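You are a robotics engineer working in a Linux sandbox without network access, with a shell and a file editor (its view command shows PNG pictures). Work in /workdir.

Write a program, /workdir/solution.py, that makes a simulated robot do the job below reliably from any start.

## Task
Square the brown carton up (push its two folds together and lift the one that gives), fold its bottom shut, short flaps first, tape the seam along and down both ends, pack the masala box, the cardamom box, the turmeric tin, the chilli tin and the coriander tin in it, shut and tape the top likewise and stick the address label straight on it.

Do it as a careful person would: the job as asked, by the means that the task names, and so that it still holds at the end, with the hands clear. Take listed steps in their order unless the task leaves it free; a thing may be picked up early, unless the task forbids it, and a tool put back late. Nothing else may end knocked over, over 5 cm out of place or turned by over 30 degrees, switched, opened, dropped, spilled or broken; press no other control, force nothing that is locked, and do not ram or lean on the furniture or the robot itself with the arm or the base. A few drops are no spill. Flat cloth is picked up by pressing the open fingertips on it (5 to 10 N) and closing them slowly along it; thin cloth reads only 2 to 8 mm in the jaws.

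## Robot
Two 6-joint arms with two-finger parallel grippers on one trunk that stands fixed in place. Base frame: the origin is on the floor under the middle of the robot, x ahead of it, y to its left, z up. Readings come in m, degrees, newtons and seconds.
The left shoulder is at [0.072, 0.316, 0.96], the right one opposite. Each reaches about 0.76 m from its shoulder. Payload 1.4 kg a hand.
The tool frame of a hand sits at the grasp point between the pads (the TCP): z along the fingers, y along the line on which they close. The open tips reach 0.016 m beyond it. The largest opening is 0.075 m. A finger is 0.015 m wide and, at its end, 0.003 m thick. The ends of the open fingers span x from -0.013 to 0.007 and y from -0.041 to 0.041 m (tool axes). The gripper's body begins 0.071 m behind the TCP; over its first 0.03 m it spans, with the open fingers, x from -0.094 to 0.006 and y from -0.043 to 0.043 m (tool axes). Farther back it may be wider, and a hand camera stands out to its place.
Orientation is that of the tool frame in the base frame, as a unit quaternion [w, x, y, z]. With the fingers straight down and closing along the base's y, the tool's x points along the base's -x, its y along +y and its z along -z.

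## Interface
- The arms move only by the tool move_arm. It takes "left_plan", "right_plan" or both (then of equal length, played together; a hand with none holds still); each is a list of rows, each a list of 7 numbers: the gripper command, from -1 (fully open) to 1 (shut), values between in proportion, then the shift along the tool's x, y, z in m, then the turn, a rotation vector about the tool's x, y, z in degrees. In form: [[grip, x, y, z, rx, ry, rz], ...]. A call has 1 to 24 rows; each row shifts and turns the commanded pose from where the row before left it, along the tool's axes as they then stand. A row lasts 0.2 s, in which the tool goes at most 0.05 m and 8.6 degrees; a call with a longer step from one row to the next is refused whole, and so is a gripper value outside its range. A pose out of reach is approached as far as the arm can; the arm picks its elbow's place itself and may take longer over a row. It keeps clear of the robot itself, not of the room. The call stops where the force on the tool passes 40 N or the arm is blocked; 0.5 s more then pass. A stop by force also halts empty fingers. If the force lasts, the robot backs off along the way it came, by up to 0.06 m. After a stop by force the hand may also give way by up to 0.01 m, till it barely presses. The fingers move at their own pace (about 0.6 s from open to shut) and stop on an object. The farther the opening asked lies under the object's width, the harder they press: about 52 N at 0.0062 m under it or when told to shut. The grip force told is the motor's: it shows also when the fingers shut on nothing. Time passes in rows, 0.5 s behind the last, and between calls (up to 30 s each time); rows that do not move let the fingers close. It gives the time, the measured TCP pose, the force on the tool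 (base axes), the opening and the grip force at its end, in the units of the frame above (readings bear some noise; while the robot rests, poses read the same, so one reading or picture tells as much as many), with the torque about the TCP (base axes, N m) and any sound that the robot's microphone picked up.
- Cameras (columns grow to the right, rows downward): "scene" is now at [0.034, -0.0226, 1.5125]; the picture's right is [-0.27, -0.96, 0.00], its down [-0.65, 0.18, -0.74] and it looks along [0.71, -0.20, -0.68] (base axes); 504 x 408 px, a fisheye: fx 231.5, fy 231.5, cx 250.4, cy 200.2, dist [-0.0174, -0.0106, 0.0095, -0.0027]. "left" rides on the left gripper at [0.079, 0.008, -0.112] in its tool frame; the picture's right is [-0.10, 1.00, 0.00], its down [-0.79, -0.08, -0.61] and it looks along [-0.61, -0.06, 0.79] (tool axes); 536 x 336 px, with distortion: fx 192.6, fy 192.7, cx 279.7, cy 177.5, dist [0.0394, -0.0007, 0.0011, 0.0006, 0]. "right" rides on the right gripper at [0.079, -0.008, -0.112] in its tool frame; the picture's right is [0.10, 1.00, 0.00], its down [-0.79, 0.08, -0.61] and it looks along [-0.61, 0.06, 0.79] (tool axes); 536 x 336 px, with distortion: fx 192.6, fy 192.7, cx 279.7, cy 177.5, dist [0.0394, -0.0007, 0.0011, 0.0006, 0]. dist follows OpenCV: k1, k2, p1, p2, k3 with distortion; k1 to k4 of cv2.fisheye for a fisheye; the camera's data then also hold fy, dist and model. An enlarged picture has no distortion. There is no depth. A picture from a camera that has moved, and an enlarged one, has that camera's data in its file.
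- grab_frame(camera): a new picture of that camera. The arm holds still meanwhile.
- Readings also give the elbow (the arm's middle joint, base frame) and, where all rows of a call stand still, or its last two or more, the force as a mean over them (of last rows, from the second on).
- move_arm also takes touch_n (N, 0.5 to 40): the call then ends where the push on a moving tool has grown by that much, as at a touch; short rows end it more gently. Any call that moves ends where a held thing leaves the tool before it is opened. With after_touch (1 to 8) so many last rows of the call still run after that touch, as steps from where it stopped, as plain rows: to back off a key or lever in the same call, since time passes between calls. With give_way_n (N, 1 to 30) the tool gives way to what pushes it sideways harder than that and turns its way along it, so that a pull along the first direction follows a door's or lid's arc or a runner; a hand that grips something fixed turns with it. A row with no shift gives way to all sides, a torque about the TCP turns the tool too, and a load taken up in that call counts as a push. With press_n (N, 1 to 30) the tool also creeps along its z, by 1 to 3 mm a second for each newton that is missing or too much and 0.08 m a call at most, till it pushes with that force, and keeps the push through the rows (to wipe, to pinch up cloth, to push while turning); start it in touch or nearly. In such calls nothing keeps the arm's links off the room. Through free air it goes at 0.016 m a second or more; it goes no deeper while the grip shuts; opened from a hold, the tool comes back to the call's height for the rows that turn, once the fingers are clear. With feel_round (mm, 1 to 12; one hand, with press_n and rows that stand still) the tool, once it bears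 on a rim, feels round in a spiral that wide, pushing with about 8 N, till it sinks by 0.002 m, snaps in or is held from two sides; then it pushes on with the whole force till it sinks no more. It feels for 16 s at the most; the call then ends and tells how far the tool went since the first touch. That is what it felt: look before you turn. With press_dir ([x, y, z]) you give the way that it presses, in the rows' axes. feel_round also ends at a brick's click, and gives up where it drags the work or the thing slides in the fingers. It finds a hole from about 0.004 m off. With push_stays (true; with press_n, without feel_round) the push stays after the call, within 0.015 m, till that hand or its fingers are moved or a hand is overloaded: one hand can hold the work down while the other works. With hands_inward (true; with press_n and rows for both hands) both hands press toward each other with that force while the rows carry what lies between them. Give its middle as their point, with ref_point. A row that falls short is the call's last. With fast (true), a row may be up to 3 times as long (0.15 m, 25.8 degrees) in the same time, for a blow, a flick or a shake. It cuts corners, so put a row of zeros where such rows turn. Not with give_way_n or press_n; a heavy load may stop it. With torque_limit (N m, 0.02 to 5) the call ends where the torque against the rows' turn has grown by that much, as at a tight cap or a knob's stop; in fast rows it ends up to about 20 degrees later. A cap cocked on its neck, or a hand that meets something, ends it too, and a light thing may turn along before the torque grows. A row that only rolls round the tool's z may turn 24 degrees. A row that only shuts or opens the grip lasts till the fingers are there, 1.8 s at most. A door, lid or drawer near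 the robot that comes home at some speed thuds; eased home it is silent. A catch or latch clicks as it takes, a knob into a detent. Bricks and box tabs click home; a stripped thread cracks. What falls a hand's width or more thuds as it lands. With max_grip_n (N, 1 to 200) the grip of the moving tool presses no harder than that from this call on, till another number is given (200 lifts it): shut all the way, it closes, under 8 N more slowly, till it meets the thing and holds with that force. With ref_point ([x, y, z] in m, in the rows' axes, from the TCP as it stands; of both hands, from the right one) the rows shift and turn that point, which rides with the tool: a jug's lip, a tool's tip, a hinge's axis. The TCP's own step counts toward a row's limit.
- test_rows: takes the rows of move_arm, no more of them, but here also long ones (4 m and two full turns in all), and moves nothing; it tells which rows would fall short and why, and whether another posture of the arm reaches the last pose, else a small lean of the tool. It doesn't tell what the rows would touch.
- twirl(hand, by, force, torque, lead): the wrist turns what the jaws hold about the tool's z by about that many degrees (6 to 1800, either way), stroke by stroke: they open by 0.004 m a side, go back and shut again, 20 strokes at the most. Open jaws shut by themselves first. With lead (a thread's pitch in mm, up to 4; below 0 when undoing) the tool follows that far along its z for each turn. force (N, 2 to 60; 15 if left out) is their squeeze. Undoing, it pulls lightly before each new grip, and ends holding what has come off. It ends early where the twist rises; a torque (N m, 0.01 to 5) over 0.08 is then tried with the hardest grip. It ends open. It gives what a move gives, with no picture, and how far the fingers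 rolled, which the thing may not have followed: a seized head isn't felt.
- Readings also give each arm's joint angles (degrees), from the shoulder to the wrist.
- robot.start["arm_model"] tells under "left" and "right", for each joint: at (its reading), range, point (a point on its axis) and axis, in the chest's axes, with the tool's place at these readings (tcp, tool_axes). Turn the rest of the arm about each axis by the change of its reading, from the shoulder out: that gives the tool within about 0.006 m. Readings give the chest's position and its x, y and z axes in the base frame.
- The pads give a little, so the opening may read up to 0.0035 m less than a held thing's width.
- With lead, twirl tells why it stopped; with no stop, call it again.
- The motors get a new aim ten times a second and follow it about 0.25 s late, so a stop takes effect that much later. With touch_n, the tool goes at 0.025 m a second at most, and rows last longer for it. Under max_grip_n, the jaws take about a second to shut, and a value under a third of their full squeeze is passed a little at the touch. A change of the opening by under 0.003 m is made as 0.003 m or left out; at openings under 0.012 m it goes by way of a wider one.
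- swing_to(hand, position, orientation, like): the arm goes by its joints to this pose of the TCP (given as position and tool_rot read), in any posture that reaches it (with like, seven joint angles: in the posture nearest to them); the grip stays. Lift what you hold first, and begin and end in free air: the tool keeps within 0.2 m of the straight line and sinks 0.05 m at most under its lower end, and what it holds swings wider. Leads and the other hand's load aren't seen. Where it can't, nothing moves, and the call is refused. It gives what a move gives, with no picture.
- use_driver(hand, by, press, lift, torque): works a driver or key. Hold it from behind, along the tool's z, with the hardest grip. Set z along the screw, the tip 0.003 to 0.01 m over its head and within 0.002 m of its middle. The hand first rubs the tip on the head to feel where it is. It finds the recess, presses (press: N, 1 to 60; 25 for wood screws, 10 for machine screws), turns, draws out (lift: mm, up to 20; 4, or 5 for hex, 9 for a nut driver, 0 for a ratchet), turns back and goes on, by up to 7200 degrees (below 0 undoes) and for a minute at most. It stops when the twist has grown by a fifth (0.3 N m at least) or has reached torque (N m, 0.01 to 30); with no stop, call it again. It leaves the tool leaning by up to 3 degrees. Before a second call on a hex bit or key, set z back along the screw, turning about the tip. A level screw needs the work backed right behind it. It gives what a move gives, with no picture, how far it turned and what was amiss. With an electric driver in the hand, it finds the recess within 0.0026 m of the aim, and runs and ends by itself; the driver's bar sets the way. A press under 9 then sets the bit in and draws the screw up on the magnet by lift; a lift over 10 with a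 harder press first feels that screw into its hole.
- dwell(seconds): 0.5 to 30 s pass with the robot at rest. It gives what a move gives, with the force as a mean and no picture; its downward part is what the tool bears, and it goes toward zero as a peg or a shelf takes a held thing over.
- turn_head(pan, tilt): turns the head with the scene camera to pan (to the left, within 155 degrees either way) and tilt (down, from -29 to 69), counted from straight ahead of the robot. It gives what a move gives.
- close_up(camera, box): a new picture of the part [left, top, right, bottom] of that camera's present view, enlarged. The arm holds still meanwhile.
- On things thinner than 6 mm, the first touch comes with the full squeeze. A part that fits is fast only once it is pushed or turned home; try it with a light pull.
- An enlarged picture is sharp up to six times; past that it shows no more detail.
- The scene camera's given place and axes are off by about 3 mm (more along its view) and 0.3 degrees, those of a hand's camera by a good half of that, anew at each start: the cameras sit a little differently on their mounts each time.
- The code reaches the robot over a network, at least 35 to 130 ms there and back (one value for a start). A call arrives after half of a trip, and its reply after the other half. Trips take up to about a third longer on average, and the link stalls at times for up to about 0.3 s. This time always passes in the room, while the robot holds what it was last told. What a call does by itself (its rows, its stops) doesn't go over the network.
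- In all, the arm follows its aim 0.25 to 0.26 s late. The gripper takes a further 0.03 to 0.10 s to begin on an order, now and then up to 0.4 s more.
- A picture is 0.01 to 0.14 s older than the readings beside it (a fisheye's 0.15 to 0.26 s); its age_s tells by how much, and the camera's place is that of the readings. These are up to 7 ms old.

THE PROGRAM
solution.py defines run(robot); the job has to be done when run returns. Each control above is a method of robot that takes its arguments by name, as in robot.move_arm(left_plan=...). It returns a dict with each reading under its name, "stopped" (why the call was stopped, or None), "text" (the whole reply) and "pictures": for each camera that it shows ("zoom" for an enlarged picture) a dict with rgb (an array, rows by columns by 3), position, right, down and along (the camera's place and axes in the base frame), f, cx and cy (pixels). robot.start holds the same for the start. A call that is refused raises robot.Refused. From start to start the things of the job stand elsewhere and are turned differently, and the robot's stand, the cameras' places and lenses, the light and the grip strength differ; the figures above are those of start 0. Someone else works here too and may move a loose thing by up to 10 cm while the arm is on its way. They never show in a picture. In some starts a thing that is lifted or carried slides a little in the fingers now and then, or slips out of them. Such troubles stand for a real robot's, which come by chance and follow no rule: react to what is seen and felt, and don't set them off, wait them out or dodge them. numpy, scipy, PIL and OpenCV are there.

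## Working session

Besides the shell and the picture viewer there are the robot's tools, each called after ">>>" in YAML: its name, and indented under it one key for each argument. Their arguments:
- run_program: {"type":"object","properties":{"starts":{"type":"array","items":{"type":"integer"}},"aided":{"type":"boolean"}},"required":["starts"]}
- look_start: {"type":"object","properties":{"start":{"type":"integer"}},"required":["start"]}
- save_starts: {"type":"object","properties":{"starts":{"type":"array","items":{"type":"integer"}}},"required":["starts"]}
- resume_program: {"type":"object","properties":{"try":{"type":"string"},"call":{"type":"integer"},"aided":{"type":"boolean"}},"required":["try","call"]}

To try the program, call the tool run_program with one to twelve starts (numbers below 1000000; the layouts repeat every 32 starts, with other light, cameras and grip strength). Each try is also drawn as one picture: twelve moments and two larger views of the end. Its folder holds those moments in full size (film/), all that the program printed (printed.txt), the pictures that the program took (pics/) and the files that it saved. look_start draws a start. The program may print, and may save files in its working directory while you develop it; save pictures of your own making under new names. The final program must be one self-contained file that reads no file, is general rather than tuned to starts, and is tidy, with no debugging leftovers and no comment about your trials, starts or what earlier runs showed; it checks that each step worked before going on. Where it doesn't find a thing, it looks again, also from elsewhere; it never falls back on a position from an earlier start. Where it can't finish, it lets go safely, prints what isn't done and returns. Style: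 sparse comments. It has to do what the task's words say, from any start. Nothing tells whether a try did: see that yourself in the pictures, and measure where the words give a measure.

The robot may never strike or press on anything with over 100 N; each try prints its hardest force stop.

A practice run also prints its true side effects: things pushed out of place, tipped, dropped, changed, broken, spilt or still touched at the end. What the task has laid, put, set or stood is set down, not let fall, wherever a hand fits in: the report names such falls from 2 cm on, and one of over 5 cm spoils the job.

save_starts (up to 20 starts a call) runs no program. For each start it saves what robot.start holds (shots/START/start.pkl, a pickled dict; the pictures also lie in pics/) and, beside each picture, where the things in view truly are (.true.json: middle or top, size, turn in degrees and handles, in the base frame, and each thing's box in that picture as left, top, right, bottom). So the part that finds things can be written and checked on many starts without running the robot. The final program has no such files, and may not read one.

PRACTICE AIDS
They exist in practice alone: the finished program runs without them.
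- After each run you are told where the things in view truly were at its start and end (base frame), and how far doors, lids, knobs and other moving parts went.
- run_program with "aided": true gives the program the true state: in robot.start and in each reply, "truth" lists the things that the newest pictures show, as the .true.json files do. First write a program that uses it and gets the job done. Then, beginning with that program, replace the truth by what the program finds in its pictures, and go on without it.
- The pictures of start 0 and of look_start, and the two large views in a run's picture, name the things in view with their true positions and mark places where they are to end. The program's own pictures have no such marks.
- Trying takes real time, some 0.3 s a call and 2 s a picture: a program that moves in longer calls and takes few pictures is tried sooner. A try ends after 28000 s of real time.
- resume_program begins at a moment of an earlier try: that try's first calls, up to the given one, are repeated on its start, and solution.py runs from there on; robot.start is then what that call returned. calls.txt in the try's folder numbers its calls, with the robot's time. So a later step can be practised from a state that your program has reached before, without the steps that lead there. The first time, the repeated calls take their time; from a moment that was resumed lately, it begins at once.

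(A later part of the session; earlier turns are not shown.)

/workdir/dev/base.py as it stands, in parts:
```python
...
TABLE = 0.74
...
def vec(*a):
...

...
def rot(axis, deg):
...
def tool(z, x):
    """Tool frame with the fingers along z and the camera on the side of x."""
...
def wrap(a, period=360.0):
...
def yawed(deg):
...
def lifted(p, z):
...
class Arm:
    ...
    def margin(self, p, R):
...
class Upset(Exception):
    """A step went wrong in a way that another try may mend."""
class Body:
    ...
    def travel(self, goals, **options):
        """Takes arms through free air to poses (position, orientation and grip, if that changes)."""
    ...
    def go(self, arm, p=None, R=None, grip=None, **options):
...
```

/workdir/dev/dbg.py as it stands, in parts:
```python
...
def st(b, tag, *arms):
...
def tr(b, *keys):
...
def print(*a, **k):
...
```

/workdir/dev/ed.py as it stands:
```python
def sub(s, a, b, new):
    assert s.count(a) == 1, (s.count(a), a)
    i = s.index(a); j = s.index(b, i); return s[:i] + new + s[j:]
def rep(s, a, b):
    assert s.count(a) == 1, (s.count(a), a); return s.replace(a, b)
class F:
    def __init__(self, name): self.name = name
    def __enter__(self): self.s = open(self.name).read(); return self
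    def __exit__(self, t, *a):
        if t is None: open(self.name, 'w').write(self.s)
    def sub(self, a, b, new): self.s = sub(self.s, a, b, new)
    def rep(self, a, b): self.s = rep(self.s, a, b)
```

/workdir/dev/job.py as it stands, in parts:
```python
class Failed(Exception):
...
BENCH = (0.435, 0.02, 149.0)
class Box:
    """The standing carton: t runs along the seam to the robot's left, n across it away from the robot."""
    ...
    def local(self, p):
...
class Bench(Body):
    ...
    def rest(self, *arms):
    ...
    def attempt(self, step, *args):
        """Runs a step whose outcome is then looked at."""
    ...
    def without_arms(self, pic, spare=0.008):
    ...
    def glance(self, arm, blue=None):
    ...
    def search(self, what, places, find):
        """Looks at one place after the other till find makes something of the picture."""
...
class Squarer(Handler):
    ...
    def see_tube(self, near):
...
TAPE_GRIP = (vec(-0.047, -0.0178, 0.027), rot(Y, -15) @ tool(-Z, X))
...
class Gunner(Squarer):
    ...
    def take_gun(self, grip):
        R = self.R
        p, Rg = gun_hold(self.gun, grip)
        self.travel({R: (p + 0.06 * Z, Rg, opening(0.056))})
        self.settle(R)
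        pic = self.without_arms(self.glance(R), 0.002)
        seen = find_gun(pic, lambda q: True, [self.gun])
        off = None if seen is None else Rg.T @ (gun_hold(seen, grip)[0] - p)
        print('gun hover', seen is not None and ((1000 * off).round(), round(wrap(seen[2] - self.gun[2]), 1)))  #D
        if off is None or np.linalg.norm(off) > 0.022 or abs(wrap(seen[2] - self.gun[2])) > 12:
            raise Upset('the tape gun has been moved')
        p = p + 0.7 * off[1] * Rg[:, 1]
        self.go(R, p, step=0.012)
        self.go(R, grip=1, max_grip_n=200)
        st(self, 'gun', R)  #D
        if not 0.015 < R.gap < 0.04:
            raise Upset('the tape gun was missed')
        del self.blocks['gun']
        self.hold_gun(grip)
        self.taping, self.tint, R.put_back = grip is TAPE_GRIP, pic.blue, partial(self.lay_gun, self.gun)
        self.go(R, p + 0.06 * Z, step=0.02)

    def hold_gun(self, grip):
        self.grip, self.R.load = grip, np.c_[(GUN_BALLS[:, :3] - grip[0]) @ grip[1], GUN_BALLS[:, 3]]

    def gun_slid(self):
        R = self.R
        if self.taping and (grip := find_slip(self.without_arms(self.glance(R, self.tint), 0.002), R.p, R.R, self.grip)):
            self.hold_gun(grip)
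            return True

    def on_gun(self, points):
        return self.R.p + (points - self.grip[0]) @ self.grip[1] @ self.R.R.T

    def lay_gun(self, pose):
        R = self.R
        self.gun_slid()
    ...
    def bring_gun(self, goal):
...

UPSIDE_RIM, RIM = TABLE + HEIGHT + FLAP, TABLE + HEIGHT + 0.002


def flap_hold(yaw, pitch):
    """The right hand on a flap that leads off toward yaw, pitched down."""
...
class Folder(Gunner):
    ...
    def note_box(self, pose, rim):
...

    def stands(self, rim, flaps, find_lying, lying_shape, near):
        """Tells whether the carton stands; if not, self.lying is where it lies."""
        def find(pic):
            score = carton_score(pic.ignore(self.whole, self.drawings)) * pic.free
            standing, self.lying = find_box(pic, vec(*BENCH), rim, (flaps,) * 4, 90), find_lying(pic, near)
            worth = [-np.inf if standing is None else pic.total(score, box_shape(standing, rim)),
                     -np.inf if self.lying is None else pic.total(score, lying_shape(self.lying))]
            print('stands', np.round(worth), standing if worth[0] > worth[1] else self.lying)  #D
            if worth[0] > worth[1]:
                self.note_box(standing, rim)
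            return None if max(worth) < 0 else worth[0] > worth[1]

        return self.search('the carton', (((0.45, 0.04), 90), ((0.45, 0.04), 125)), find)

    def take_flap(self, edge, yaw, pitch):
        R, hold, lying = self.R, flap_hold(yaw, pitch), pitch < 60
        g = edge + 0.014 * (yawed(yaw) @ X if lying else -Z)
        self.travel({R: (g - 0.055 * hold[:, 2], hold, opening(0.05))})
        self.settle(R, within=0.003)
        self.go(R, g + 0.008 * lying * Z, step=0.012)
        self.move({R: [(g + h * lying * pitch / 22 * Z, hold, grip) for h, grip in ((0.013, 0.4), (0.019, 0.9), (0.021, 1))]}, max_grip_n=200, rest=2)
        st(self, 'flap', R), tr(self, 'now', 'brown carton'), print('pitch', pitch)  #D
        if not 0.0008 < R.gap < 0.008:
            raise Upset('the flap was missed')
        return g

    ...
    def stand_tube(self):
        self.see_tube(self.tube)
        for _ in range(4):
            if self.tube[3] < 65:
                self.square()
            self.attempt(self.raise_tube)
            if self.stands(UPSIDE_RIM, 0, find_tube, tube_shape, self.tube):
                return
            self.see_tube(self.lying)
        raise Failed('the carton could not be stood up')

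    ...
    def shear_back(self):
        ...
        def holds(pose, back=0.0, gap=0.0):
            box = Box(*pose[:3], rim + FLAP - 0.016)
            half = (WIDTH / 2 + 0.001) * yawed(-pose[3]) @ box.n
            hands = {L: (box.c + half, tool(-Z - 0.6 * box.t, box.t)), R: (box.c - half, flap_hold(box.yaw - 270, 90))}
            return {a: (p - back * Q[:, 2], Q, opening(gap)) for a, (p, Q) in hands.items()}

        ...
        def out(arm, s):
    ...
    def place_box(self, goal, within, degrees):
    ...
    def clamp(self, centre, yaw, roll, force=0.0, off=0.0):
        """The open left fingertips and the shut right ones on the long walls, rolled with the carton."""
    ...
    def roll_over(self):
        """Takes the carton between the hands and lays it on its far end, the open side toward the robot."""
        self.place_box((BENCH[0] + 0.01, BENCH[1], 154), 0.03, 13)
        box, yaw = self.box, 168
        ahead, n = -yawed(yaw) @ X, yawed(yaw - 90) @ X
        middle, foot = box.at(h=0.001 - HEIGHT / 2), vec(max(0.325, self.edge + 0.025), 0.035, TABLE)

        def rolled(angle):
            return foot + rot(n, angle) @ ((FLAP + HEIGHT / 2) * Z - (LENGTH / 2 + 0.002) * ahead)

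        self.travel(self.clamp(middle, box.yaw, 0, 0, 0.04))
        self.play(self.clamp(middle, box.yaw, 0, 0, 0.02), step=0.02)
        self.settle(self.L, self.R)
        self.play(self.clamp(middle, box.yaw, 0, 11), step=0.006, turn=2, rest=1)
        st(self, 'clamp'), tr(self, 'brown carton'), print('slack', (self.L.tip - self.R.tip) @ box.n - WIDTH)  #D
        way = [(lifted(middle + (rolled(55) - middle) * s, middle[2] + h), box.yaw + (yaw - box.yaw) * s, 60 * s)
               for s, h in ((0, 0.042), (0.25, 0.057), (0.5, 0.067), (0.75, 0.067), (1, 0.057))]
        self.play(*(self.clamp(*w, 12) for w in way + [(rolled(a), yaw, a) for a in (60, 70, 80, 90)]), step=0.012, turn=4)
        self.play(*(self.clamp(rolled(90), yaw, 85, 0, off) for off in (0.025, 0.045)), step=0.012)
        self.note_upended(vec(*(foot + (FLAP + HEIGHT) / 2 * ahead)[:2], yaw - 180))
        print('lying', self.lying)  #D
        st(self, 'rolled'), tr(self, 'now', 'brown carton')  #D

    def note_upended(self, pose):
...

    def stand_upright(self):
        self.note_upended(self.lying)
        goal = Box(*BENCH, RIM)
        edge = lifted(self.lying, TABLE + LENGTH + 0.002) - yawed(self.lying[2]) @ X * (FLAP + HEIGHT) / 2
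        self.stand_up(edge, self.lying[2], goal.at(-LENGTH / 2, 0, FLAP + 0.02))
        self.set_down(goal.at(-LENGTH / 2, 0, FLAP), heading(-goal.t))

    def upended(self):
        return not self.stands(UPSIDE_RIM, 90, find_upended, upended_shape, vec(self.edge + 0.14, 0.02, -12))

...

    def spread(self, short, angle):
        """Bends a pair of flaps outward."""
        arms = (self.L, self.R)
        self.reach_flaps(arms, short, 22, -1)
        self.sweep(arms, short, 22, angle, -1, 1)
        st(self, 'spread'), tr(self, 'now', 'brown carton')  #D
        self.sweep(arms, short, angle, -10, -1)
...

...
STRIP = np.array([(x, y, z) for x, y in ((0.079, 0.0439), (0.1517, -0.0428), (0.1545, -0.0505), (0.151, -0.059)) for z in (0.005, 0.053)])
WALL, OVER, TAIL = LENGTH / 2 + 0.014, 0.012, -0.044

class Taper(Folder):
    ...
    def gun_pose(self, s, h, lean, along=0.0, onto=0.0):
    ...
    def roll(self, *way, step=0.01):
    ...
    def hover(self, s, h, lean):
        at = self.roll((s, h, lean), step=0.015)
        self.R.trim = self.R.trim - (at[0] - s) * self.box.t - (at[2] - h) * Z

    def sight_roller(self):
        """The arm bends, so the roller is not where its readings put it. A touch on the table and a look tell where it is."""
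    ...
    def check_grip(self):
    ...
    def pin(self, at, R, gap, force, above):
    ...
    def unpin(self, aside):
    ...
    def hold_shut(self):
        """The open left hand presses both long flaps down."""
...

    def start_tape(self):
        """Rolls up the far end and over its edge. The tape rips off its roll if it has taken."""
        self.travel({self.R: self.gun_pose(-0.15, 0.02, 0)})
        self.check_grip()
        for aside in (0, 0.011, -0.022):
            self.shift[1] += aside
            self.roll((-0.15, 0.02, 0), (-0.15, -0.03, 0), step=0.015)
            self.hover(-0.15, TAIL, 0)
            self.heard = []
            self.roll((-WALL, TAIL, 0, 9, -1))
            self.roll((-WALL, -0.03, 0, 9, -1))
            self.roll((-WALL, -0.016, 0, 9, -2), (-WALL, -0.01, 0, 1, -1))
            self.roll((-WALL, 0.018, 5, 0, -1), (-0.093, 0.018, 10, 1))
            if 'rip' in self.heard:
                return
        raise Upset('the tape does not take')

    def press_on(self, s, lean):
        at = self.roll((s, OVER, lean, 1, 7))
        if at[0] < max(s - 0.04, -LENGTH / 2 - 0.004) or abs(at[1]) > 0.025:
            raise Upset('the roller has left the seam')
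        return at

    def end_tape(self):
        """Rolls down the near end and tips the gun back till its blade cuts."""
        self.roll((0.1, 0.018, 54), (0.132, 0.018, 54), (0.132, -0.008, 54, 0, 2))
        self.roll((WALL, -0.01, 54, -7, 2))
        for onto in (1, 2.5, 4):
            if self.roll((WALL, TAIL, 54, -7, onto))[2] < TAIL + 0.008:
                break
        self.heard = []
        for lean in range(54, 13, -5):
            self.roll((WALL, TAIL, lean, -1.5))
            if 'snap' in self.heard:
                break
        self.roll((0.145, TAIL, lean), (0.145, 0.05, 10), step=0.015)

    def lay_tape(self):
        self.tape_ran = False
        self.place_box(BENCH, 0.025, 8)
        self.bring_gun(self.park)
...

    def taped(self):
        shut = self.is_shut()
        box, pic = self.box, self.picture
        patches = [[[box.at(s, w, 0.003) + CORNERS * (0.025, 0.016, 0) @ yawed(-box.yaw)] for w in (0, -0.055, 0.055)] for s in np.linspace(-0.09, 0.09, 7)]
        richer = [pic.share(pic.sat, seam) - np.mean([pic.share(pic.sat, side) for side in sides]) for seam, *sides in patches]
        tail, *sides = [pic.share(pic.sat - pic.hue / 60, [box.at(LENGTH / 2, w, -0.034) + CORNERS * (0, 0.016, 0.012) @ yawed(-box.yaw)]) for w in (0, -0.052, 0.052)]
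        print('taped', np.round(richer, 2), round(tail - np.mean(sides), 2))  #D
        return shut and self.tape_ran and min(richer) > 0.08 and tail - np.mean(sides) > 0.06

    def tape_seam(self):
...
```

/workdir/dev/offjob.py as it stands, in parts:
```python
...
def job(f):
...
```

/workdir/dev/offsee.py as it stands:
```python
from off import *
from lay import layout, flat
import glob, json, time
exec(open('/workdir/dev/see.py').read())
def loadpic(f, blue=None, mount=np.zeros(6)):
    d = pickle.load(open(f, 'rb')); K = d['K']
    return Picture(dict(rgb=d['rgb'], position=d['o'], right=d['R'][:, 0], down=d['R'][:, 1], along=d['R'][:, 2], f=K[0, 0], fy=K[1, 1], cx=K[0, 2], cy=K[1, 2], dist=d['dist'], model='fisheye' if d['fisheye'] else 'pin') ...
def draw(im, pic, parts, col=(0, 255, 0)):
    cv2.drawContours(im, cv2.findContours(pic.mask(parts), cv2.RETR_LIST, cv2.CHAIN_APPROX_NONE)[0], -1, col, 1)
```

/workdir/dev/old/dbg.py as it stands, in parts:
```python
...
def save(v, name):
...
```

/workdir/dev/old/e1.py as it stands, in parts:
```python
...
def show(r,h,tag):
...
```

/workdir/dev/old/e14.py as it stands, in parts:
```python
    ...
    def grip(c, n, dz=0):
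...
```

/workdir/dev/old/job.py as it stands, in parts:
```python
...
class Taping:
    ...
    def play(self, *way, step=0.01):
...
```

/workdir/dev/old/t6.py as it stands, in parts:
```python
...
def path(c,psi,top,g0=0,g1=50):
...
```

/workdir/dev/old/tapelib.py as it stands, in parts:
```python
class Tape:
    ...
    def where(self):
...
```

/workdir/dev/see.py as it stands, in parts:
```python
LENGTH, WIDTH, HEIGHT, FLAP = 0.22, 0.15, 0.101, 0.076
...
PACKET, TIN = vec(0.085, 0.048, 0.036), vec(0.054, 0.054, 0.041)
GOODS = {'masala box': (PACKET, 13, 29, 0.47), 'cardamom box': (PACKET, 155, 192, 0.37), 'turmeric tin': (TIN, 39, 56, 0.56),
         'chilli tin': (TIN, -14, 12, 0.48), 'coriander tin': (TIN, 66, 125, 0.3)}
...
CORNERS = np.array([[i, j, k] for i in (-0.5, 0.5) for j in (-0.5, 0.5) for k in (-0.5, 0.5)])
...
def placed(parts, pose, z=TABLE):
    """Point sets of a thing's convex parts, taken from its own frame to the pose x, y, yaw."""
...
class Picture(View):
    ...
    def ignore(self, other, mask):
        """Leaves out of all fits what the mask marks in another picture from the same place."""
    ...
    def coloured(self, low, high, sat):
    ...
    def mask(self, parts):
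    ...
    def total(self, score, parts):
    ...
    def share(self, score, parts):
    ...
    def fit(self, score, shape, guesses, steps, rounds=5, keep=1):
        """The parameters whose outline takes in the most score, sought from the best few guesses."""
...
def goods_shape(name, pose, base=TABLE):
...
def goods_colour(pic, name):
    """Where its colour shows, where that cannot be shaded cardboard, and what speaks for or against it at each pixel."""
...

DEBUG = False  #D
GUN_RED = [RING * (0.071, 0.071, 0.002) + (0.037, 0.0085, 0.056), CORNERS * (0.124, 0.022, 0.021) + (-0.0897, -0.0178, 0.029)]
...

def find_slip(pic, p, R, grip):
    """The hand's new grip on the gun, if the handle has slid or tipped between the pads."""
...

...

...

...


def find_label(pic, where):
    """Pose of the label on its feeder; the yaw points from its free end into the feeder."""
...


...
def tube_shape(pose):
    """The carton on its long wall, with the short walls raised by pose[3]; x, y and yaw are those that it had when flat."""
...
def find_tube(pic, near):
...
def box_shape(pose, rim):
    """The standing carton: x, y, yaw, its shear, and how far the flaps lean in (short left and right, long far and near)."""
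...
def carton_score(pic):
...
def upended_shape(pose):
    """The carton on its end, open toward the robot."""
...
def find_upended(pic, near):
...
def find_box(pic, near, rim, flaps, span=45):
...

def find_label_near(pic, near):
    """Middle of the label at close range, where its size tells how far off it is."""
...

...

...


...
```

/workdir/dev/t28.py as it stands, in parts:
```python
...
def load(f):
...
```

View /tmp/a.png

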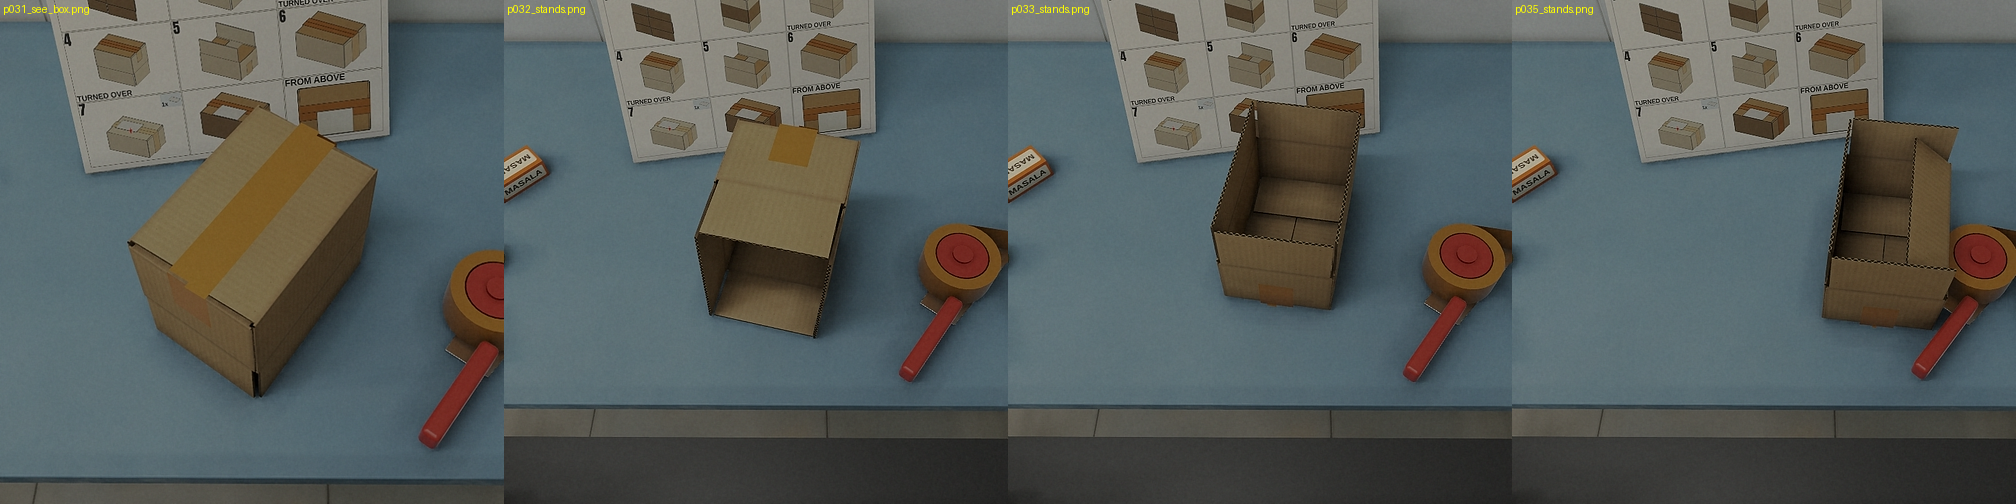

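```bash
cd /workdir; ./lg1 096 96 '== tape_seam' 22 | grep "clamp\|slack\|rolled" ; ./lg1 096 99 '== tape_seam' 8 | grep "clamp\|slack"; ./lg1 096 98 '== park_gun' 16; grep -B3 -m1 "out of reach" runs/096_start96/log.txt | cut -c1-260; cat dev/t28.py; ls runs/*/p*_stands.png | wc -l
```

```text
 clamp l t665 497,108,864 e 22,7,-8 F 10,11,-2 gap 54.8
 clamp r t665 402,-37,887 e -1,-21,-22 F -11,-13,4 gap 0.0
slack 0.000329797184552616
 rolled l t675 512,140,860 e 6,-2,1 F -6,0,1 gap 54.8
 rolled r t675 455,-121,866 e -1,2,3 F 6,0,-1 gap 0.0
 clamp l t736 478,114,867 e 19,9,-3 F 7,12,-2 gap 54.8
 clamp r t736 406,-46,886 e 0,-22,-21 F -8,-14,2 gap 0.0
 clamp l t718 490,105,868 e 15,8,-3 F 8,11,-3 gap 55.1
 clamp r t718 409,-50,886 e 1,-27,-22 F -9,-15,3 gap 0.0
slack 0.0014606307960167986
== park_gun @100 t=207 cpu=12
seen tube 378,158 9,86 err 1,-4 -0.4 83.8
 flap r t224 257,216,927 e 2,2,-3 F 0,1,-2 gap 0.0
 T: bc 380,240,742/-85/0 bw=98 lw=82 rw=82
pitch 40
UPSET raise_tube the flap was missed
stands [37373. 40185.] [ 0.388 0.1629 5.1563 84.075 ]
seen tube 388,162 5,84 err 2,-3 0.4 82.5
 flap r t257 271,221,921 e 2,-1,-2 F 0,0,-3 gap 2.7
 T: bbf=-4 bc 373,242,752/-86/6 bw=99 lw=81 rw=81
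pitch 34
 hung r t262 456,14,1017 e 16,4,12 F -5,-3,3 gap 1.8
 T: bbf=6 bc 401,111,858/-112/74 bw=122 lw=58 rw=58
 [t=264.3] STOP stopped in row 5 (right hand): the held thing left the tool
UPSET raise_tube stopped in row 5 (right hand): the held thing left the tool; the commanded pose is now the measured one
stands [36887. 29781.] [ 0.483 0.0273 63.375 23.625 3.75 -1.25 0. 1.25 ]
   bent l t343 468,86,980 e 10,-6,3 F 12,-3,1 gap 3.0
   bent r t343 414,-46,978 e 3,6,1 F -2,4,3 gap 3.0
   T: brown carton 472,96,867/153/90 bw=85 lbf=26 lw=95 rbf=25 rw=95
   [t=345.2] right hand out of reach, approached as far as the arm can: row 1 (row 1: the arm can't take that pose from this posture; short by 0.0 m and 3.0 degrees)
from offjob import *
from PIL import Image
def load(f):
    d = pickle.load(open(f + '.pkl', 'rb')); K = d['K']
    p = Picture(dict(rgb=np.array(Image.open(f + '.png')), position=d['o'], right=d['R'][:, 0], down=d['R'][:, 1], along=d['R'][:, 2], f=K[0, 0], fy=K[1, 1], cx=K[0, 2], cy=K[1, 2], dist=d['dist'], model='fisheye' if d['fisheye'] else 'pin'), d['blue'])
    p.free = np.unpackbits(d['free'])[:p.free.size].reshape(p.free.shape).astype(np.float32); p.truth = d['truth']
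    return p
if __name__ == '__main__':
  ims = []
  for f in sorted(glob.glob('/workdir/runs/068*/p*_see_box.png')):
    whole = load(f.rsplit('/', 1)[0] + '/p001_stages'); pic = load(f[:-4])
    x, low, high = find_table(whole)[3]
    m = whole.mask([CORNERS * (0.12, high - low, 0.3) + (x + 0.06, (low + high) / 2, TABLE + 0.15)]) & (whole.card() > 0.1)
    m[whole.on_plane(np.stack(np.meshgrid(np.arange(504), np.arange(408)), -1), TABLE)[..., 0] < x] = 0
    pic.ignore(whole, cv2.dilate(m, np.ones((3, 3), np.uint8)))
    t0 = time.time(); pose = find_box(pic, vec(*BENCH), UPSIDE_RIM, (0, 0, 0, 0)); print(f, pose, time.time() - t0)
    im = (pic.rgb * (0.5 + 0.5 * pic.free[..., None])).astype(np.uint8)
    if pose is not None: draw(im, pic, box_shape(pose, UPSIDE_RIM))
    ims.append(im)
  Image.fromarray(np.hstack(ims)).save('/tmp/a.png')
24
```

```bash
cd /workdir/dev; cat offjob.py; cat > t50.py <<'EOF'
from t28 import *
def top(pic, parts):
    m = pic.mask(parts) & (pic.free > 0)
    v = pic.val[m > 0]
    return np.percentile(v, [10, 30, 50, 90]).round(2)
for f in sorted(glob.glob('/workdir/runs/*/p*_stands.pkl')):
    pic = load(f[:-4]); t = [k for k in pic.truth or [] if k['name'] == 'brown carton']
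    if not t: continue
    t = t[0]; z = t['centre'][2]
    state = 'upright' if abs(z - .792) < .01 else 'upended' if abs(z - .853) < .006 else 'upside' if abs(z - .866) < .004 else 'other'
    s = find_box(pic, vec(*BENCH), UPSIDE_RIM, (90,) * 4, 90); u = find_upended(pic, vec(0.42, 0.02, -12))
    if s is None or u is None: print(f[14:], state, s, u); continue
    sc = carton_score(pic) * pic.free
    print(f[14:-11], state, round(pic.total(sc, upended_shape(u)) / pic.total(sc, box_shape(s, UPSIDE_RIM)), 3), 'standing top', top(pic, placed([CORNERS * (0.2, 0.13, 0)], s, UPSIDE_RIM)), 'upended top', top(pic, placed([CORNERS * (0.157, 0.13, 0)], u, TABLE + 0.222)))
EOF
python3 t50.py
```

```text
from offsee import *
exec(open('/workdir/dev/job.py').read())
def job(f):
    m = pickle.load(open(f, 'rb'))
    class Rb: start = S
    b = (globals().get('Job') or Folder)(Rb); b.__dict__.update({k: v for k, v in m[2].items() if k != 'whole'})
    if 'box' in m[2]: b.box = Box(*m[2]['box'])
    b.L.q = b.L.chain.ik(vec(0, 0.54, 0.96), down(105))[0]; b.R.q = b.R.chain.ik(vec(0, -0.44, 0.96), down(-105))[0]
    return b
def rooms(b, a, p, Rm, gap):
    q, m = a.chain.ik(p, Rm); c, r = a.balls(q, gap)
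    out = {n: min((float((d := outside(c[0], *k) - r).min().round(3)), int(d.argmin()) - len(r)) for k in ks) for n, ks in b.blocks.items()}
    return round(float(m)), {n: v for n, v in out.items() if v[0] < 0.025}
088_start64/p014 upside 1.08 standing top [0.14 0.18 0.21 0.33] upended top [0.14 0.18 0.21 0.31]
088_start65/p016 other 1.043 standing top [0.19 0.33 0.43 0.45] upended top [0.19 0.29 0.44 0.45]
088_start66/p019 upside 1.082 standing top [0.14 0.18 0.22 0.36] upended top [0.14 0.19 0.22 0.35]
088_start66/p030 upside 0.958 standing top [0.49 0.5  0.51 0.52] upended top [0.49 0.5  0.51 0.52]
088_start66/p031 upside 0.959 standing top [0.49 0.5  0.51 0.52] upended top [0.49 0.5  0.51 0.52]
088_start66/p032 upside 0.959 standing top [0.49 0.5  0.51 0.52] upended top [0.49 0.5  0.51 0.52]
088_start67/p015 upside 1.079 standing top [0.14 0.18 0.21 0.35] upended top [0.13 0.17 0.21 0.33]
089_start65/p005 upside 1.084 standing top [0.13 0.18 0.22 0.34] upended top [0.14 0.19 0.23 0.34]
094_start67/p010 upended 1.045 standing top [0.41 0.5  0.51 0.51] upended top [0.49 0.5  0.51 0.51]
094_start67/p011 upright 0.892 standing top [0.18 0.23 0.27 0.41] upended top [0.18 0.24 0.27 0.41]
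096_start96/p014 upside 1.082 standing top [0.15 0.19 0.22 0.34] upended top [0.15 0.19 0.22 0.33]
096_start96/p031 upside 0.948 standing top [0.46 0.47 0.48 0.49] upended top [0.45 0.46 0.48 0.49]
096_start96/p033 upside 0.948 standing top [0.46 0.47 0.48 0.49] upended top [0.46 0.46 0.48 0.49]
096_start96/p035 upended 1.001 standing top [0.29 0.47 0.48 0.49] upended top [0.46 0.47 0.48 0.49]
096_start96/p036 upright 0.898 standing top [0.18 0.24 0.28 0.4 ] upended top [0.19 0.25 0.28 0.4 ]
096_start97/p015 upside 1.085 standing top [0.14 0.18 0.22 0.34] upended top [0.14 0.18 0.22 0.32]
096_start97/p032 upended 1.003 standing top [0.45 0.49 0.5  0.51] upended top [0.49 0.5  0.5  0.51]
096_start97/p033 upright 0.973 standing top [0.16 0.23 0.3  0.39] upended top [0.18 0.24 0.3  0.39]
096_start97/p035 upright 0.919 standing top [0.15 0.26 0.32 0.41] upended top [0.16 0.27 0.32 0.41]
096_start98/p015 other 1.025 standing top [0.44 0.45 0.46 0.47] upended top [0.44 0.45 0.46 0.47]
096_start98/p017 upside 0.98 standing top [0.18 0.24 0.32 0.43] upended top [0.2  0.3  0.37 0.4 ]
096_start99/p015 upside 1.077 standing top [0.14 0.19 0.22 0.33] upended top [0.14 0.19 0.22 0.32]
096_start99/p039 upended 1.033 standing top [0.42 0.45 0.46 0.47] upended top [0.44 0.45 0.46 0.47]
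096_start99/p040 upright 0.893 standing top [0.18 0.23 0.27 0.38] upended top [0.19 0.24 0.27 0.38]
```

```bash
cd /workdir/dev; export PYTHONPATH=/workdir/dev
cat > /tmp/p3.py <<'EOF'
from ed import *
with F('see.py') as f:
    f.rep('''def find_label_near(''', '''def tape_along(pic, pose, rim):
    """How much richer in colour the seam is than the flaps beside it, at seven places."""
    def colour(s, w):
        return pic.share(pic.sat, placed([CORNERS * (0.02, 0.016, 0) + (s, w, 0.003)], pose, rim))

    return np.array([colour(s, 0) - (colour(s, 0.055) + colour(s, -0.055)) / 2 for s in np.linspace(-0.098, 0.098, 7)])


def evenly_lit(pic, parts):
    dark, bright = np.percentile(pic.val[pic.mask(parts) > 0], (20, 90))
    return dark > 0.8 * bright


def find_label_near(''')
    f.sub('def find_slip(', 'def find_label(', '''def gun_red(pic):
    return pic.coloured(-16, 14, 0.45) & (pic.free > 0)


def find_grip(pic, p, R, grip):
    """The hand's new grip on the gun, whose handle has slid or tipped between the pads."""
    score = np.where(gun_red(pic), 1, -1.0 * (pic.val > 0.16))

    def slid(x):
        return grip[0] + (x[0], 0, x[1]), rot(Y, x[2]) @ grip[1]

    def shape(x):
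        at, Q = slid(x)
        return [p + (part - at) @ Q @ R.T for part in GUN_RED]

    x = pic.fit(score, shape, [(d, 0, a) for d in np.arange(-0.1, 0.03, 0.02) for a in range(-40, 41, 10)], (0.006, 0.003, 3), 4, 3)
    print('grip', (1000 * x[:2]).round(), x[2].round(1))  #D
    return slid(x)


''')
with F('job.py') as f:
    f.rep("        p = p + 0.7 * off[1] * Rg[:, 1]\n", "        p = p + 0.7 * lifted(Rg @ off, 0)\n")
    f.rep('''        self.go(R, p + 0.06 * Z, step=0.02)

    def hold_gun''', '''        self.red = self.taping and gun_red(self.in_hand())
        self.go(R, p + 0.06 * Z, step=0.02)

    def in_hand(self):
        return self.without_arms(self.glance(self.R, self.tint), 0.002)

    def hold_gun''')
    f.sub('''    def gun_slid(self):''', '''    def on_gun''', '''    def gun_slid(self):
        """The hand's camera shows the gun as before, as long as the grip holds."""
        if self.taping:
            red = gun_red(pic := self.in_hand())
            print('same grip', round((red & self.red).sum() / (red | self.red).sum(), 2))  #D
            if (red & self.red).sum() < 0.7 * (red | self.red).sum():
                self.red = red
                self.hold_gun(find_grip(pic, self.R.p, self.R.R, self.grip))
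                return True

''')
    f.sub('''    def stands(self''', '''    def take_flap''', '''    def stands(self):
        """Tells whether the tube stands; if not, it notes where it lies."""
        def find(pic):
            score = carton_score(pic.ignore(self.whole, self.drawings)) * pic.free
            standing, lying = find_box(pic, vec(*BENCH), UPSIDE_RIM, (0, 0, 0, 0), 90), find_tube(pic, self.tube)
            worth = [-np.inf if standing is None else pic.total(score, box_shape(standing, UPSIDE_RIM)),
                     -np.inf if lying is None else pic.total(score, tube_shape(lying))]
            print('stands', np.round(worth), standing if worth[0] > worth[1] else lying)  #D
            return None if max(worth) < 0 else (worth[0] > worth[1], standing, lying)

        stands, standing, lying = self.search('the carton', WIDE_LOOKS, find)
        if stands:
            self.note_box(standing, UPSIDE_RIM)
        else:
            self.see_tube(lying)
        return stands

''')
    f.rep('''            if self.stands(UPSIDE_RIM, 0, find_tube, tube_shape, self.tube):
                return
            self.see_tube(self.lying)
''', '''            if self.stands():
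                return
''')
    f.rep("UPSIDE_RIM, RIM = TABLE + HEIGHT + FLAP, TABLE + HEIGHT + 0.002\n", "UPSIDE_RIM, RIM = TABLE + HEIGHT + FLAP, TABLE + HEIGHT + 0.002\nWIDE_LOOKS = (((0.45, 0.04), 90), ((0.45, 0.04), 125))\n")
    f.sub('''    def upended(self):''', '''    def spread(self''', '''    def posture(self, pic):
        """The outline is much the same in all three postures; the top is taped, plain or open."""
        pic.ignore(self.whole, self.drawings)
        shut, lying = find_box(pic, vec(*BENCH), UPSIDE_RIM, (90, 90, 90, 90), 90), find_upended(pic, vec(self.edge + 0.14, 0.02, -12))
        if shut is not None and np.median(tape_along(pic, shut, UPSIDE_RIM)) > 0.12:
            self.note_box(shut, UPSIDE_RIM)
            return 'upside down'
        if lying is not None and evenly_lit(pic, placed([CORNERS * (0.15, 0.12, 0)], lying, TABLE + LENGTH)):
            self.note_upended(lying)
            return 'on end'
        if (upright := find_box(pic, vec(*BENCH), RIM, (0, 0, 0, 0), 90)) is not None:
            self.note_box(upright, RIM)
            return 'upright'

    def turn_over(self):
        posture = 'upside down'
        for _ in range(8):
            self.attempt(self.stand_upright if posture == 'on end' else self.roll_over)
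            posture = self.search('the carton', WIDE_LOOKS, self.posture)
            print('POSTURE', posture)  #D
            if posture == 'upright':
                return
        raise Failed('the carton could not be turned over')

''')
    f.rep("    def stand_upright(self):\n        self.note_upended(self.lying)\n", "    def stand_upright(self):\n")
    f.rep("hands = {L: (box.c + half, tool(-Z - 0.6 * box.t, box.t)), R: (box.c - half, flap_hold(box.yaw - 270, 90))}",
          "hands = {L: (box.c + half, tool(-Z - 0.6 * box.t - 0.1 * box.n, box.t)), R: (box.c - half, flap_hold(box.yaw - 270, 95))}")
    f.rep('''        self.play(*(self.clamp(*w, 12) for w in way + [(rolled(a), yaw, a) for a in (60, 70, 80, 90)]), step=0.012, turn=4)
''', '''        for w in way + [(rolled(a), yaw, a) for a in (60, 70, 80, 90)]:
            self.play(self.clamp(*w, 12), step=0.012, turn=4)
            st(self, 'r%d' % w[2]), tr(self, 'brown carton')  #D
''')
    f.sub('''        patches = [[[box.at(s, w, 0.003)''', '''        tail, *sides''', '''        richer = tape_along(pic, (*box.c[:2], box.yaw), box.c[2])
''')
EOF
python3 /tmp/p3.py && ./upto turn_over 'r30'; python3 - <<'EOF'
import sys; sys.path.insert(0,'/workdir/dev')
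from offjob import *
print(flap_hold(-121, 90)[:,2], flap_hold(-121, 95)[:,2], Box(*BENCH, 0.9).n)
EOF
```

```text
Traceback (most recent call last):
  File "<stdin>", line 2, in <module>
  File "/workdir/dev/offjob.py", line 1, in <module>
    from offsee import *
  File "/workdir/dev/offsee.py", line 1, in <module>
    from off import *
  File "/workdir/dev/off.py", line 2, in <module>
    from base import *
  File "/workdir/dev/base.py", line 5, in <module>
    import cv2
ModuleNotFoundError: No module named 'cv2'
```

>>> resume_program:
  try: "096_start96"
  call: 297
  aided: true

```text
start 96: the program ran to its end; ended at 728 s after 38 calls; force stops 0; side effects: none; picture: runs/097_start96/film.png
truly, at the start (base frame, m): masala box middle [0.46, 0.426, 0.758], turned 59.0 degrees; brown carton inside top [0.485, 0.128, 0.818], turned -104.0 degrees; cardamom box middle [0.586, 0.473, 0.758], turned -104.0 degrees; turmeric tin middle [0.677, 0.32, 0.76], turned 44.0 degrees; chilli tin middle [0.341, 0.356, 0.76], turned -115.0 degrees; coriander tin middle [0.684, 0.105, 0.76], turned -145.0 degrees; address label middle [0.406, -0.443, 0.815], turned -112.0 degrees; brown carton right bottom flap middle [0.401, -0.041, 0.744], turned to -0.0 degrees (shut 90.0, open 0.0); brown carton back bottom flap middle [0.406, -0.006, 0.751], turned to 0.0 degrees (shut 90.0, open 0.0); brown carton back wall middle [0.492, -0.028, 0.751], turned to 178.0 degrees (shut 90.0, open 0.0); brown carton front bottom flap middle [0.442, 0.139, 0.742], turned to 0.0 degrees (shut 90.0, open 0.0); brown carton left bottom flap middle [0.455, 0.172, 0.748], turned to 0.0 degrees (shut 90.0, open 0.0); brown carton back top flap middle [0.579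, -0.049, 0.751], turned to 0.0 degrees (shut 90.0, open 0.0); brown carton left wall middle [0.537, 0.152, 0.748], turned to 2.0 degrees (shut 90.0, open 0.0); red tape gun middle [0.539, -0.281, 0.769], turned 2.0 degrees; brown carton front top flap middle [0.615, 0.096, 0.742], turned to 0.0 degrees (shut 90.0, open 0.0)
truly, at the end (base frame, m): brown carton middle [0.486, 0.085, 0.792], turned -34.0 degrees; masala box middle [0.449, 0.375, 0.758], turned 61.0 degrees; brown carton inside top [0.444, 0.021, 0.748], turned -34.0 degrees; cardamom box middle [0.586, 0.473, 0.758], turned -104.0 degrees; turmeric tin middle [0.677, 0.32, 0.76], turned 44.0 degrees; chilli tin middle [0.341, 0.356, 0.76], turned -115.0 degrees; coriander tin middle [0.373, 0.455, 0.76], turned -99.0 degrees; address label middle [0.406, -0.443, 0.815], turned -112.0 degrees
truly, parts that move: brown carton right bottom flap turns from 90 (shut) to 0 (open) degrees: -0 at the start, -3.3 to 172 on the way, 95.9 at the end; brown carton back bottom flap turns from 90 (shut) to 0 (open) degrees: 0 at the start, -12.6 to 90.6 on the way, 90.4 at the end; brown carton back wall turns from 90 (shut) to 0 (open) degrees: 178 at the start, 45 to 178 on the way, 92.6 at the end; brown carton front bottom flap turns from 90 (shut) to 0 (open) degrees: 0 at the start, -6.2 to 90.5 on the way, 90.4 at the end; brown carton left bottom flap turns from 90 (shut) to 0 (open) degrees: 0 at the start, 0 to 172 on the way, 95.1 at the end; brown carton back top flap turns from 90 (shut) to 0 (open) degrees: 0 at the start, -1.1 to 7.1 on the way, -1.1 at the end; brown carton left wall turns from 90 (shut) to 0 (open) degrees: 2 at the start, 2 to 135 on the way, 87.5 at the end; brown carton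 front top flap turns from 90 (shut) to 0 (open) degrees: 0 at the start, -5 to 7.8 on the way, 0.5 at the end
```

```bash
cd /workdir; ./lg1 097 96 . 50 | sed 's/ gap.*//; s/ t[0-9]* / /' | paste -sd' ' | sed 's/ r[0-9]* l/\n&/g'; ls runs/097_start96/p*.png
```

```text
resumed after tape_seam 0.0011  clamp l 494,108,865 e 19,8,-6 F 9,11,-2  clamp r 401,-37,886 e -2,-21,-23 F -11,-14,2 slack -0.0002439146871814346 
 r0 l 493,108,907 e 19,8,-7 F 10,10,-3  r0 r 397,-36,921 e -5,-22,-33 F -7,-10,-4 
 r15 l 469,112,929 e 15,10,-6 F 9,12,-2  r15 r 398,-49,939 e -3,-28,-36 F -5,-11,-4 
 r30 l 448,113,943 e 15,9,-7 F 8,13,-1  r30 r 393,-56,948 e -4,-27,-34 F -10,-13,0  T: bc 462,92,926/159/92 
 r45 l 429,114,944 e 14,9,-9 F 7,14,-1  r45 r 385,-60,945 e -7,-23,-29 F -9,-14,0  T: bc 440,95,922/164/92 
 r60 l 410,116,933 e 12,11,-13 F 5,13,-2  r60 r 380,-61,931 e -6,-19,-25 F -9,-13,-2  T: bc 419,98,908/169/92 
 r60 l 423,115,908 e 11,13,-13 F 0,14,2  r60 r 393,-62,916 e -6,-18,-16 F -6,-16,4  T: bc 434,97,900/169/92 
 r70 l 455,106,901 e 14,11,-10 F -1,13,1  r70 r 423,-71,897 e -3,-18,-20 F -9,-11,-1  T: bc 462,89,884/173/93 
 r80 l 480,99,886 e 11,11,-9 F -2,13,1  r80 r 449,-76,875 e -3,-18,-23 F -10,-12,-2  T: bc 485,84,869/-151/95 
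 r90 l 504,96,864 e 10,14,-11 F -2,14,1  r90 r 469,-79,863 e -6,-15,-13 F -9,-13,1  T: bc 503,83,855/-105/93 lying [ 0.4406 0.0166 -12. ]  rolled l 510,139,861 e 3,-3,1 F -8,-1,1  rolled r 456,-122,863 e 1,1,0 F 6,-1,-1  T: bbf=90 bc 501,82,854/-105/93 fbf=90 lbf=95 rbf=97 POSTURE on end  flap r 380,35,988 e 3,-2,5 F 1,1,-2  T: bbf=90 bc 496,85,855/-57/92 fbf=90 rbf=97 rtf=-14 pitch 22  hung r 532,-42,958 e 3,-6,7 F -6,-4,-3  T: bbf=90 bc 483,69,827/-27/90 fbf=90 rbf=96 rtf=-5  set r 532,-38,907 e 3,-1,4 F 3,1,2  T: bbf=90 bc 486,85,797/-33/91 fbf=90 rbf=96 rtf=3 seen box 445,20 147,0,1,2,0,-1 err 1,-2 0.9 90 POSTURE upright == turn_over @335 t=728 cpu=5
runs/097_start96/p001_st.png
runs/097_start96/p002_turn_over.png
runs/097_start96/p003_turn_over.png
```

```bash
cd /workdir/dev; python3 - <<'EOF'
from ed import *
with F('job.py') as f:
    f.sub("        way = [(lifted(middle + (rolled(55)", "        self.play(*(self.clamp(rolled(90), yaw, 85", '''        way = [(lifted(middle + (rolled(70) - middle) * s, middle[2] + h), box.yaw + (yaw - box.yaw) * s, 70 * s)
               for s, h in ((0, 0.048), (0.25, 0.07), (0.5, 0.083), (0.75, 0.083), (1, 0.06))]
        self.play(*(self.clamp(*w, 13) for w in way), step=0.012, turn=4)
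        st(self, 'aloft'), tr(self, 'brown carton')  #D
        self.play(*(self.clamp(rolled(a), yaw, a, 13) for a in (70, 80, 90)), step=0.012, turn=4)
''')
from offjob import *
b = job(sorted(glob.glob('/workdir/runs/096_start96/mark_*tape_seam.pkl'))[0])
for edge in (0.25, 0.33):
  for x, yaw0 in ((0.42, 141), (0.445, 154), (0.47, 167), (0.42, 167), (0.47, 141)):
    box, yaw = Box(x, 0.02, yaw0, UPSIDE_RIM), 168
    ahead, n = -yawed(yaw) @ X, yawed(yaw - 90) @ X
    middle, foot = box.at(h=0.001 - HEIGHT / 2), vec(max(0.325, edge + 0.025), 0.035, TABLE)
    rolled = lambda angle: foot + rot(n, angle) @ ((FLAP + HEIGHT / 2) * Z - (LENGTH / 2 + 0.002) * ahead)
    way = [(lifted(middle + (rolled(70) - middle) * s, middle[2] + h), box.yaw + (yaw - box.yaw) * s, 70 * s) for s, h in ((0, 0), (0, 0.048), (0.25, 0.07), (0.5, 0.083), (0.75, 0.083), (1, 0.06))] + [(rolled(a), yaw, a) for a in (70, 90)]
    print(edge, x, yaw0, [[round(float(a.margin(*k[:2]))) for a, k in b.clamp(*w, 13).items()] for w in way])
EOF
```

```text
0.25 0.42 141 [[4, 25], [4, 29], [15, 36], [25, 46], [32, 44], [36, 36], [36, 38], [20, 22]]
0.25 0.445 154 [[14, 26], [14, 30], [21, 40], [28, 47], [33, 41], [36, 36], [36, 38], [20, 22]]
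0.25 0.47 167 [[13, 34], [21, 37], [29, 49], [31, 44], [34, 39], [36, 36], [36, 38], [20, 22]]
0.25 0.42 167 [[3, 23], [13, 27], [30, 41], [32, 46], [34, 40], [36, 36], [36, 38], [20, 22]]
0.25 0.47 141 [[3, 33], [3, 36], [15, 42], [25, 48], [32, 42], [36, 36], [36, 38], [20, 22]]
0.33 0.42 141 [[4, 25], [4, 29], [15, 37], [25, 49], [32, 41], [32, 31], [34, 34], [12, 15]]
0.33 0.445 154 [[14, 26], [14, 30], [21, 42], [27, 46], [33, 39], [32, 31], [34, 34], [12, 15]]
0.33 0.47 167 [[13, 34], [21, 37], [29, 49], [31, 42], [34, 36], [32, 31], [34, 34], [12, 15]]
0.33 0.42 167 [[3, 23], [13, 27], [30, 42], [32, 45], [34, 37], [32, 31], [34, 34], [12, 15]]
0.33 0.47 141 [[3, 33], [3, 36], [15, 43], [25, 47], [32, 40], [32, 31], [34, 34], [12, 15]]
```

```bash
cd /workdir/dev; python3 - <<'EOF'
from ed import *
with F('job.py') as f:
    f.rep("WALL, OVER, TAIL = LENGTH / 2 + 0.014, 0.012, -0.044", "WALL, OVER, TAIL = LENGTH / 2 + 0.014, 0.012, -0.04")
    f.rep("self.R.trim = self.R.trim - (at[0] - s) * self.box.t - (at[2] - h) * Z", "self.R.trim = self.R.trim - (at[0] - s) * self.box.t - 0.6 * (at[2] - h) * Z")
    f.sub("    def start_tape(self):", "    def taped(self):", '''    def start_tape(self):
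        """Rolls up the far end and over its edge. The tape rips off its roll if it has taken."""
        self.travel({self.R: self.gun_pose(-0.15, 0.02, 0)})
        self.check_grip()
        for aside in (0, 0.011, -0.022):
            self.shift[1] += aside
            self.roll((-0.15, 0.02, 0), (-0.15, -0.028, 0), step=0.015)
            self.hover(-0.15, TAIL, 0)
            self.heard = []
            self.roll((-WALL, TAIL, 0, 9, -1))
            wall = self.roll((-WALL, -0.028, 0, 9, -1))[0]
            self.roll((-WALL, -0.014, 0, 9, -2), (-WALL, -0.008, 0, 1, -1))
            self.roll((-WALL, 0.022, 5, 0, -1))
            if 'rip' in self.heard:
                self.shift[0] += np.clip(wall + WALL - 0.011, -0.01, 0.02)
                self.heard = []
                return self.land_roller()
        raise Upset('the tape does not take')

    def land_roller(self):
        """Sets the roller on the top right at its edge: the tape tears if the roller skips much of it."""
        self.hover(-0.11, 0.024, 12)
        for s in (-0.101, -0.09, -0.079):
            self.roll((s, 0.022, 12))
            if (high := self.roll((s, OVER, 12, 1, 7))[2] - OVER) > -0.007:
                self.shift[2] += high
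                return
            self.roll((-WALL, 0.024, 12))
        raise Upset('the roller does not find the top')

    def press_on(self, s, lean):
        at = self.roll((s, OVER, lean, 1, 7))
        if at[0] < s - 0.04 or abs(at[1]) > 0.025:
            raise Upset('the roller has left the seam')
        return at

    def end_tape(self):
        """Rolls on till the roller drops over the near edge, then down that end, and tips the gun back till its blade cuts."""
        self.shift[2] += self.press_on(0.065, 54)[2] - OVER
        top = self.press_on(0.08, 54)[2]
        for s in np.arange(0.089, 0.16, 0.009):
            if (at := self.press_on(s, 54))[2] < top - 0.0045:
                break
        self.shift[0] += 0.7 * (at[0] - WALL)
        h = -0.016
        at = self.roll((WALL, h, 54, -7, 1))
        whole = 'snap' not in self.heard
        for _ in range(4):
            if at[2] > TAIL + 0.007:
                h += max(TAIL + 0.003 - at[2], -0.016)
                at = self.roll((WALL, h, 54, -7, 1))
        self.heard = []
        for lean in range(54, 13, -5):
            self.roll((WALL, h, lean, -1.5))
            if 'snap' in self.heard:
                break
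        self.tape_ran = whole and 'snap' in self.heard
        self.roll((0.145, TAIL, lean), (0.145, 0.05, 10), step=0.015)

    def lay_tape(self):
        self.tape_ran = False
        self.place_box(BENCH, 0.025, 8)
        self.bring_gun(self.park)
        self.take_gun(TAPE_GRIP)
        self.sight_roller()
        self.hold_shut()
        box = self.box
        self.start_tape()
        self.press_on(-0.05, 15)
        self.unpin(0.02 * box.t)
        self.pin(box.at(0, 0.06, 0.004), tool(-Z - 1.4 * box.n - 0.55 * box.t, -Z), 0.04, 20, 0.03)
        self.press_on(0.02, 34)
        self.end_tape()
        self.unpin(0.03 * box.n)
        self.rest(self.L)
        self.lay_gun(self.park)

''')
    f.rep("min(richer) > 0.08 and tail", "min(richer) > max(0.08, 0.45 * np.median(richer)) and tail")
EOF
./upto tape_seam; grep -n "put\|held\|inside" /workdir/runs/096_start99/log.txt | tail -16 | cut -c1-90
```

```text
187:   put l t858 460,-29,785 e -1,2,6 F -1,0,2 gap 47.0
188:   inside masala box -1,6,2 3 2
192:held 4,3 5,-1,-12
193:   put l t893 489,26,783 e -2,3,4 F -1,0,2 gap 47.3
194:   inside cardamom box 3,-1,-1 1 0
198:held 5,-3 6,-5,-7
199:   put l t926 347,49,784 e -4,5,11 F 1,1,16 gap 52.2
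200:   inside turmeric tin 4,5,2 80 0
204:held 4,-2 4,-4,-8
205:   put l t960 384,94,782 e -5,4,12 F -4,1,14 gap 52.2
206:   inside chilli tin 7,-8,2 55 0
210:   put l t987 472,452,766 e 0,2,5 F 0,0,2 gap 52.5
213:held 4,-1 6,-4,-10
214:   put l t1011 425,42,780 e -3,5,6 F 0,1,5 gap 52.5
215:   inside coriander tin 1,3,1 61 6
295:held label [-0.003 -0.001  0.    14.95  35.   ] 0.844831215670614
```

```bash
cd /workdir/dev; python3 - <<'EOF'
from ed import *
with F('see.py') as f:
    f.rep('''DEBUG = False  #D''', '''def find_packed(pic, name, box, rim):
    """Pose of a thing in the open carton, of which only a part may show."""
    (_, sure, score), packet = goods_colour(pic, name), GOODS[name][0] is PACKET
    mouth = pic.mask(placed([CORNERS * (LENGTH - 0.006, WIDTH - 0.006, 0)], box, rim))
    blobs = [p for area, p in pic.blobs(sure & (mouth > 0), TABLE + 0.04, 3) if area > 0.0003]
    if blobs:
        guesses = [(*(p[:2] + (x, y)), box[2] + a) for p in blobs[:3] for x in (-0.02, 0) for y in (-0.015, 0.015) for a in (0, 45, 90, 135)[:1 + 3 * packet]]
        return pic.fit(np.minimum(score, 2 * sure + 0.3) * mouth, lambda x: goods_shape(name, x, TABLE + 0.007), guesses, (0.008, 0.008, 8 * packet), 4, 2)


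DEBUG = False  #D''')
EOF
cat > t51.py <<'EOF'
from t28 import *
ims = []
for f in sorted(glob.glob('/workdir/runs/09[46]*/p*_see_box.pkl') + glob.glob('/workdir/runs/08[34]*/p*_see_box.pkl')):
    pic = load(f[:-4]); T = {k['name']: k for k in pic.truth or []}
    t = T.get('brown carton'); fl = T.get('brown carton back top flap')
    if not t or abs(t['centre'][2] - .792) > .005 or not fl or fl['now'] > -20: continue
    pose = find_box(pic, vec(*BENCH), RIM, (-45,) * 4); box = Box(*pose[:3], RIM); out = []
    im = pic.rgb.copy()
    for n in GOODS:
        s = find_packed(pic, n, pose[:3], RIM)
        inside = n in T and (np.abs(box.local(np.array(T[n]['centre'])))[:2] < (0.11, 0.075)).all()
        if s is None: out.append('MISS' if inside else '-')
        elif not inside: out.append('FALSE')
        else: out.append('%d,%d' % tuple(1000 * (box.local(s) - box.local(np.array(T[n]['centre'])))[:2]) + ('/%d' % wrap(s[2] - T[n]['yaw'], 180) if 'box' in n else '')); draw(im, pic, goods_shape(n, s, TABLE + .007))
    print(f[14:-12], out); ims.append(im)
Image.fromarray(np.hstack([i[100:420, 70:420] for i in ims[-12::4] + ims[-1:]])).resize((1750, 400)).save('/tmp/a.png')
EOF
python3 t51.py
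```

```text
Traceback (most recent call last):
  File "/workdir/dev/t51.py", line 16, in <module>
    Image.fromarray(np.hstack([i[100:420, 70:420] for i in ims[-12::4] + ims[-1:]])).resize((1750, 400)).save('/tmp/a.png')
                    ~~~~~~~~~^^^^^^^^^^^^^^^^^^^^^^^^^^^^^^^^^^^^^^^^^^^^^^^^^^^^^^
ValueError: need at least one array to concatenate
```

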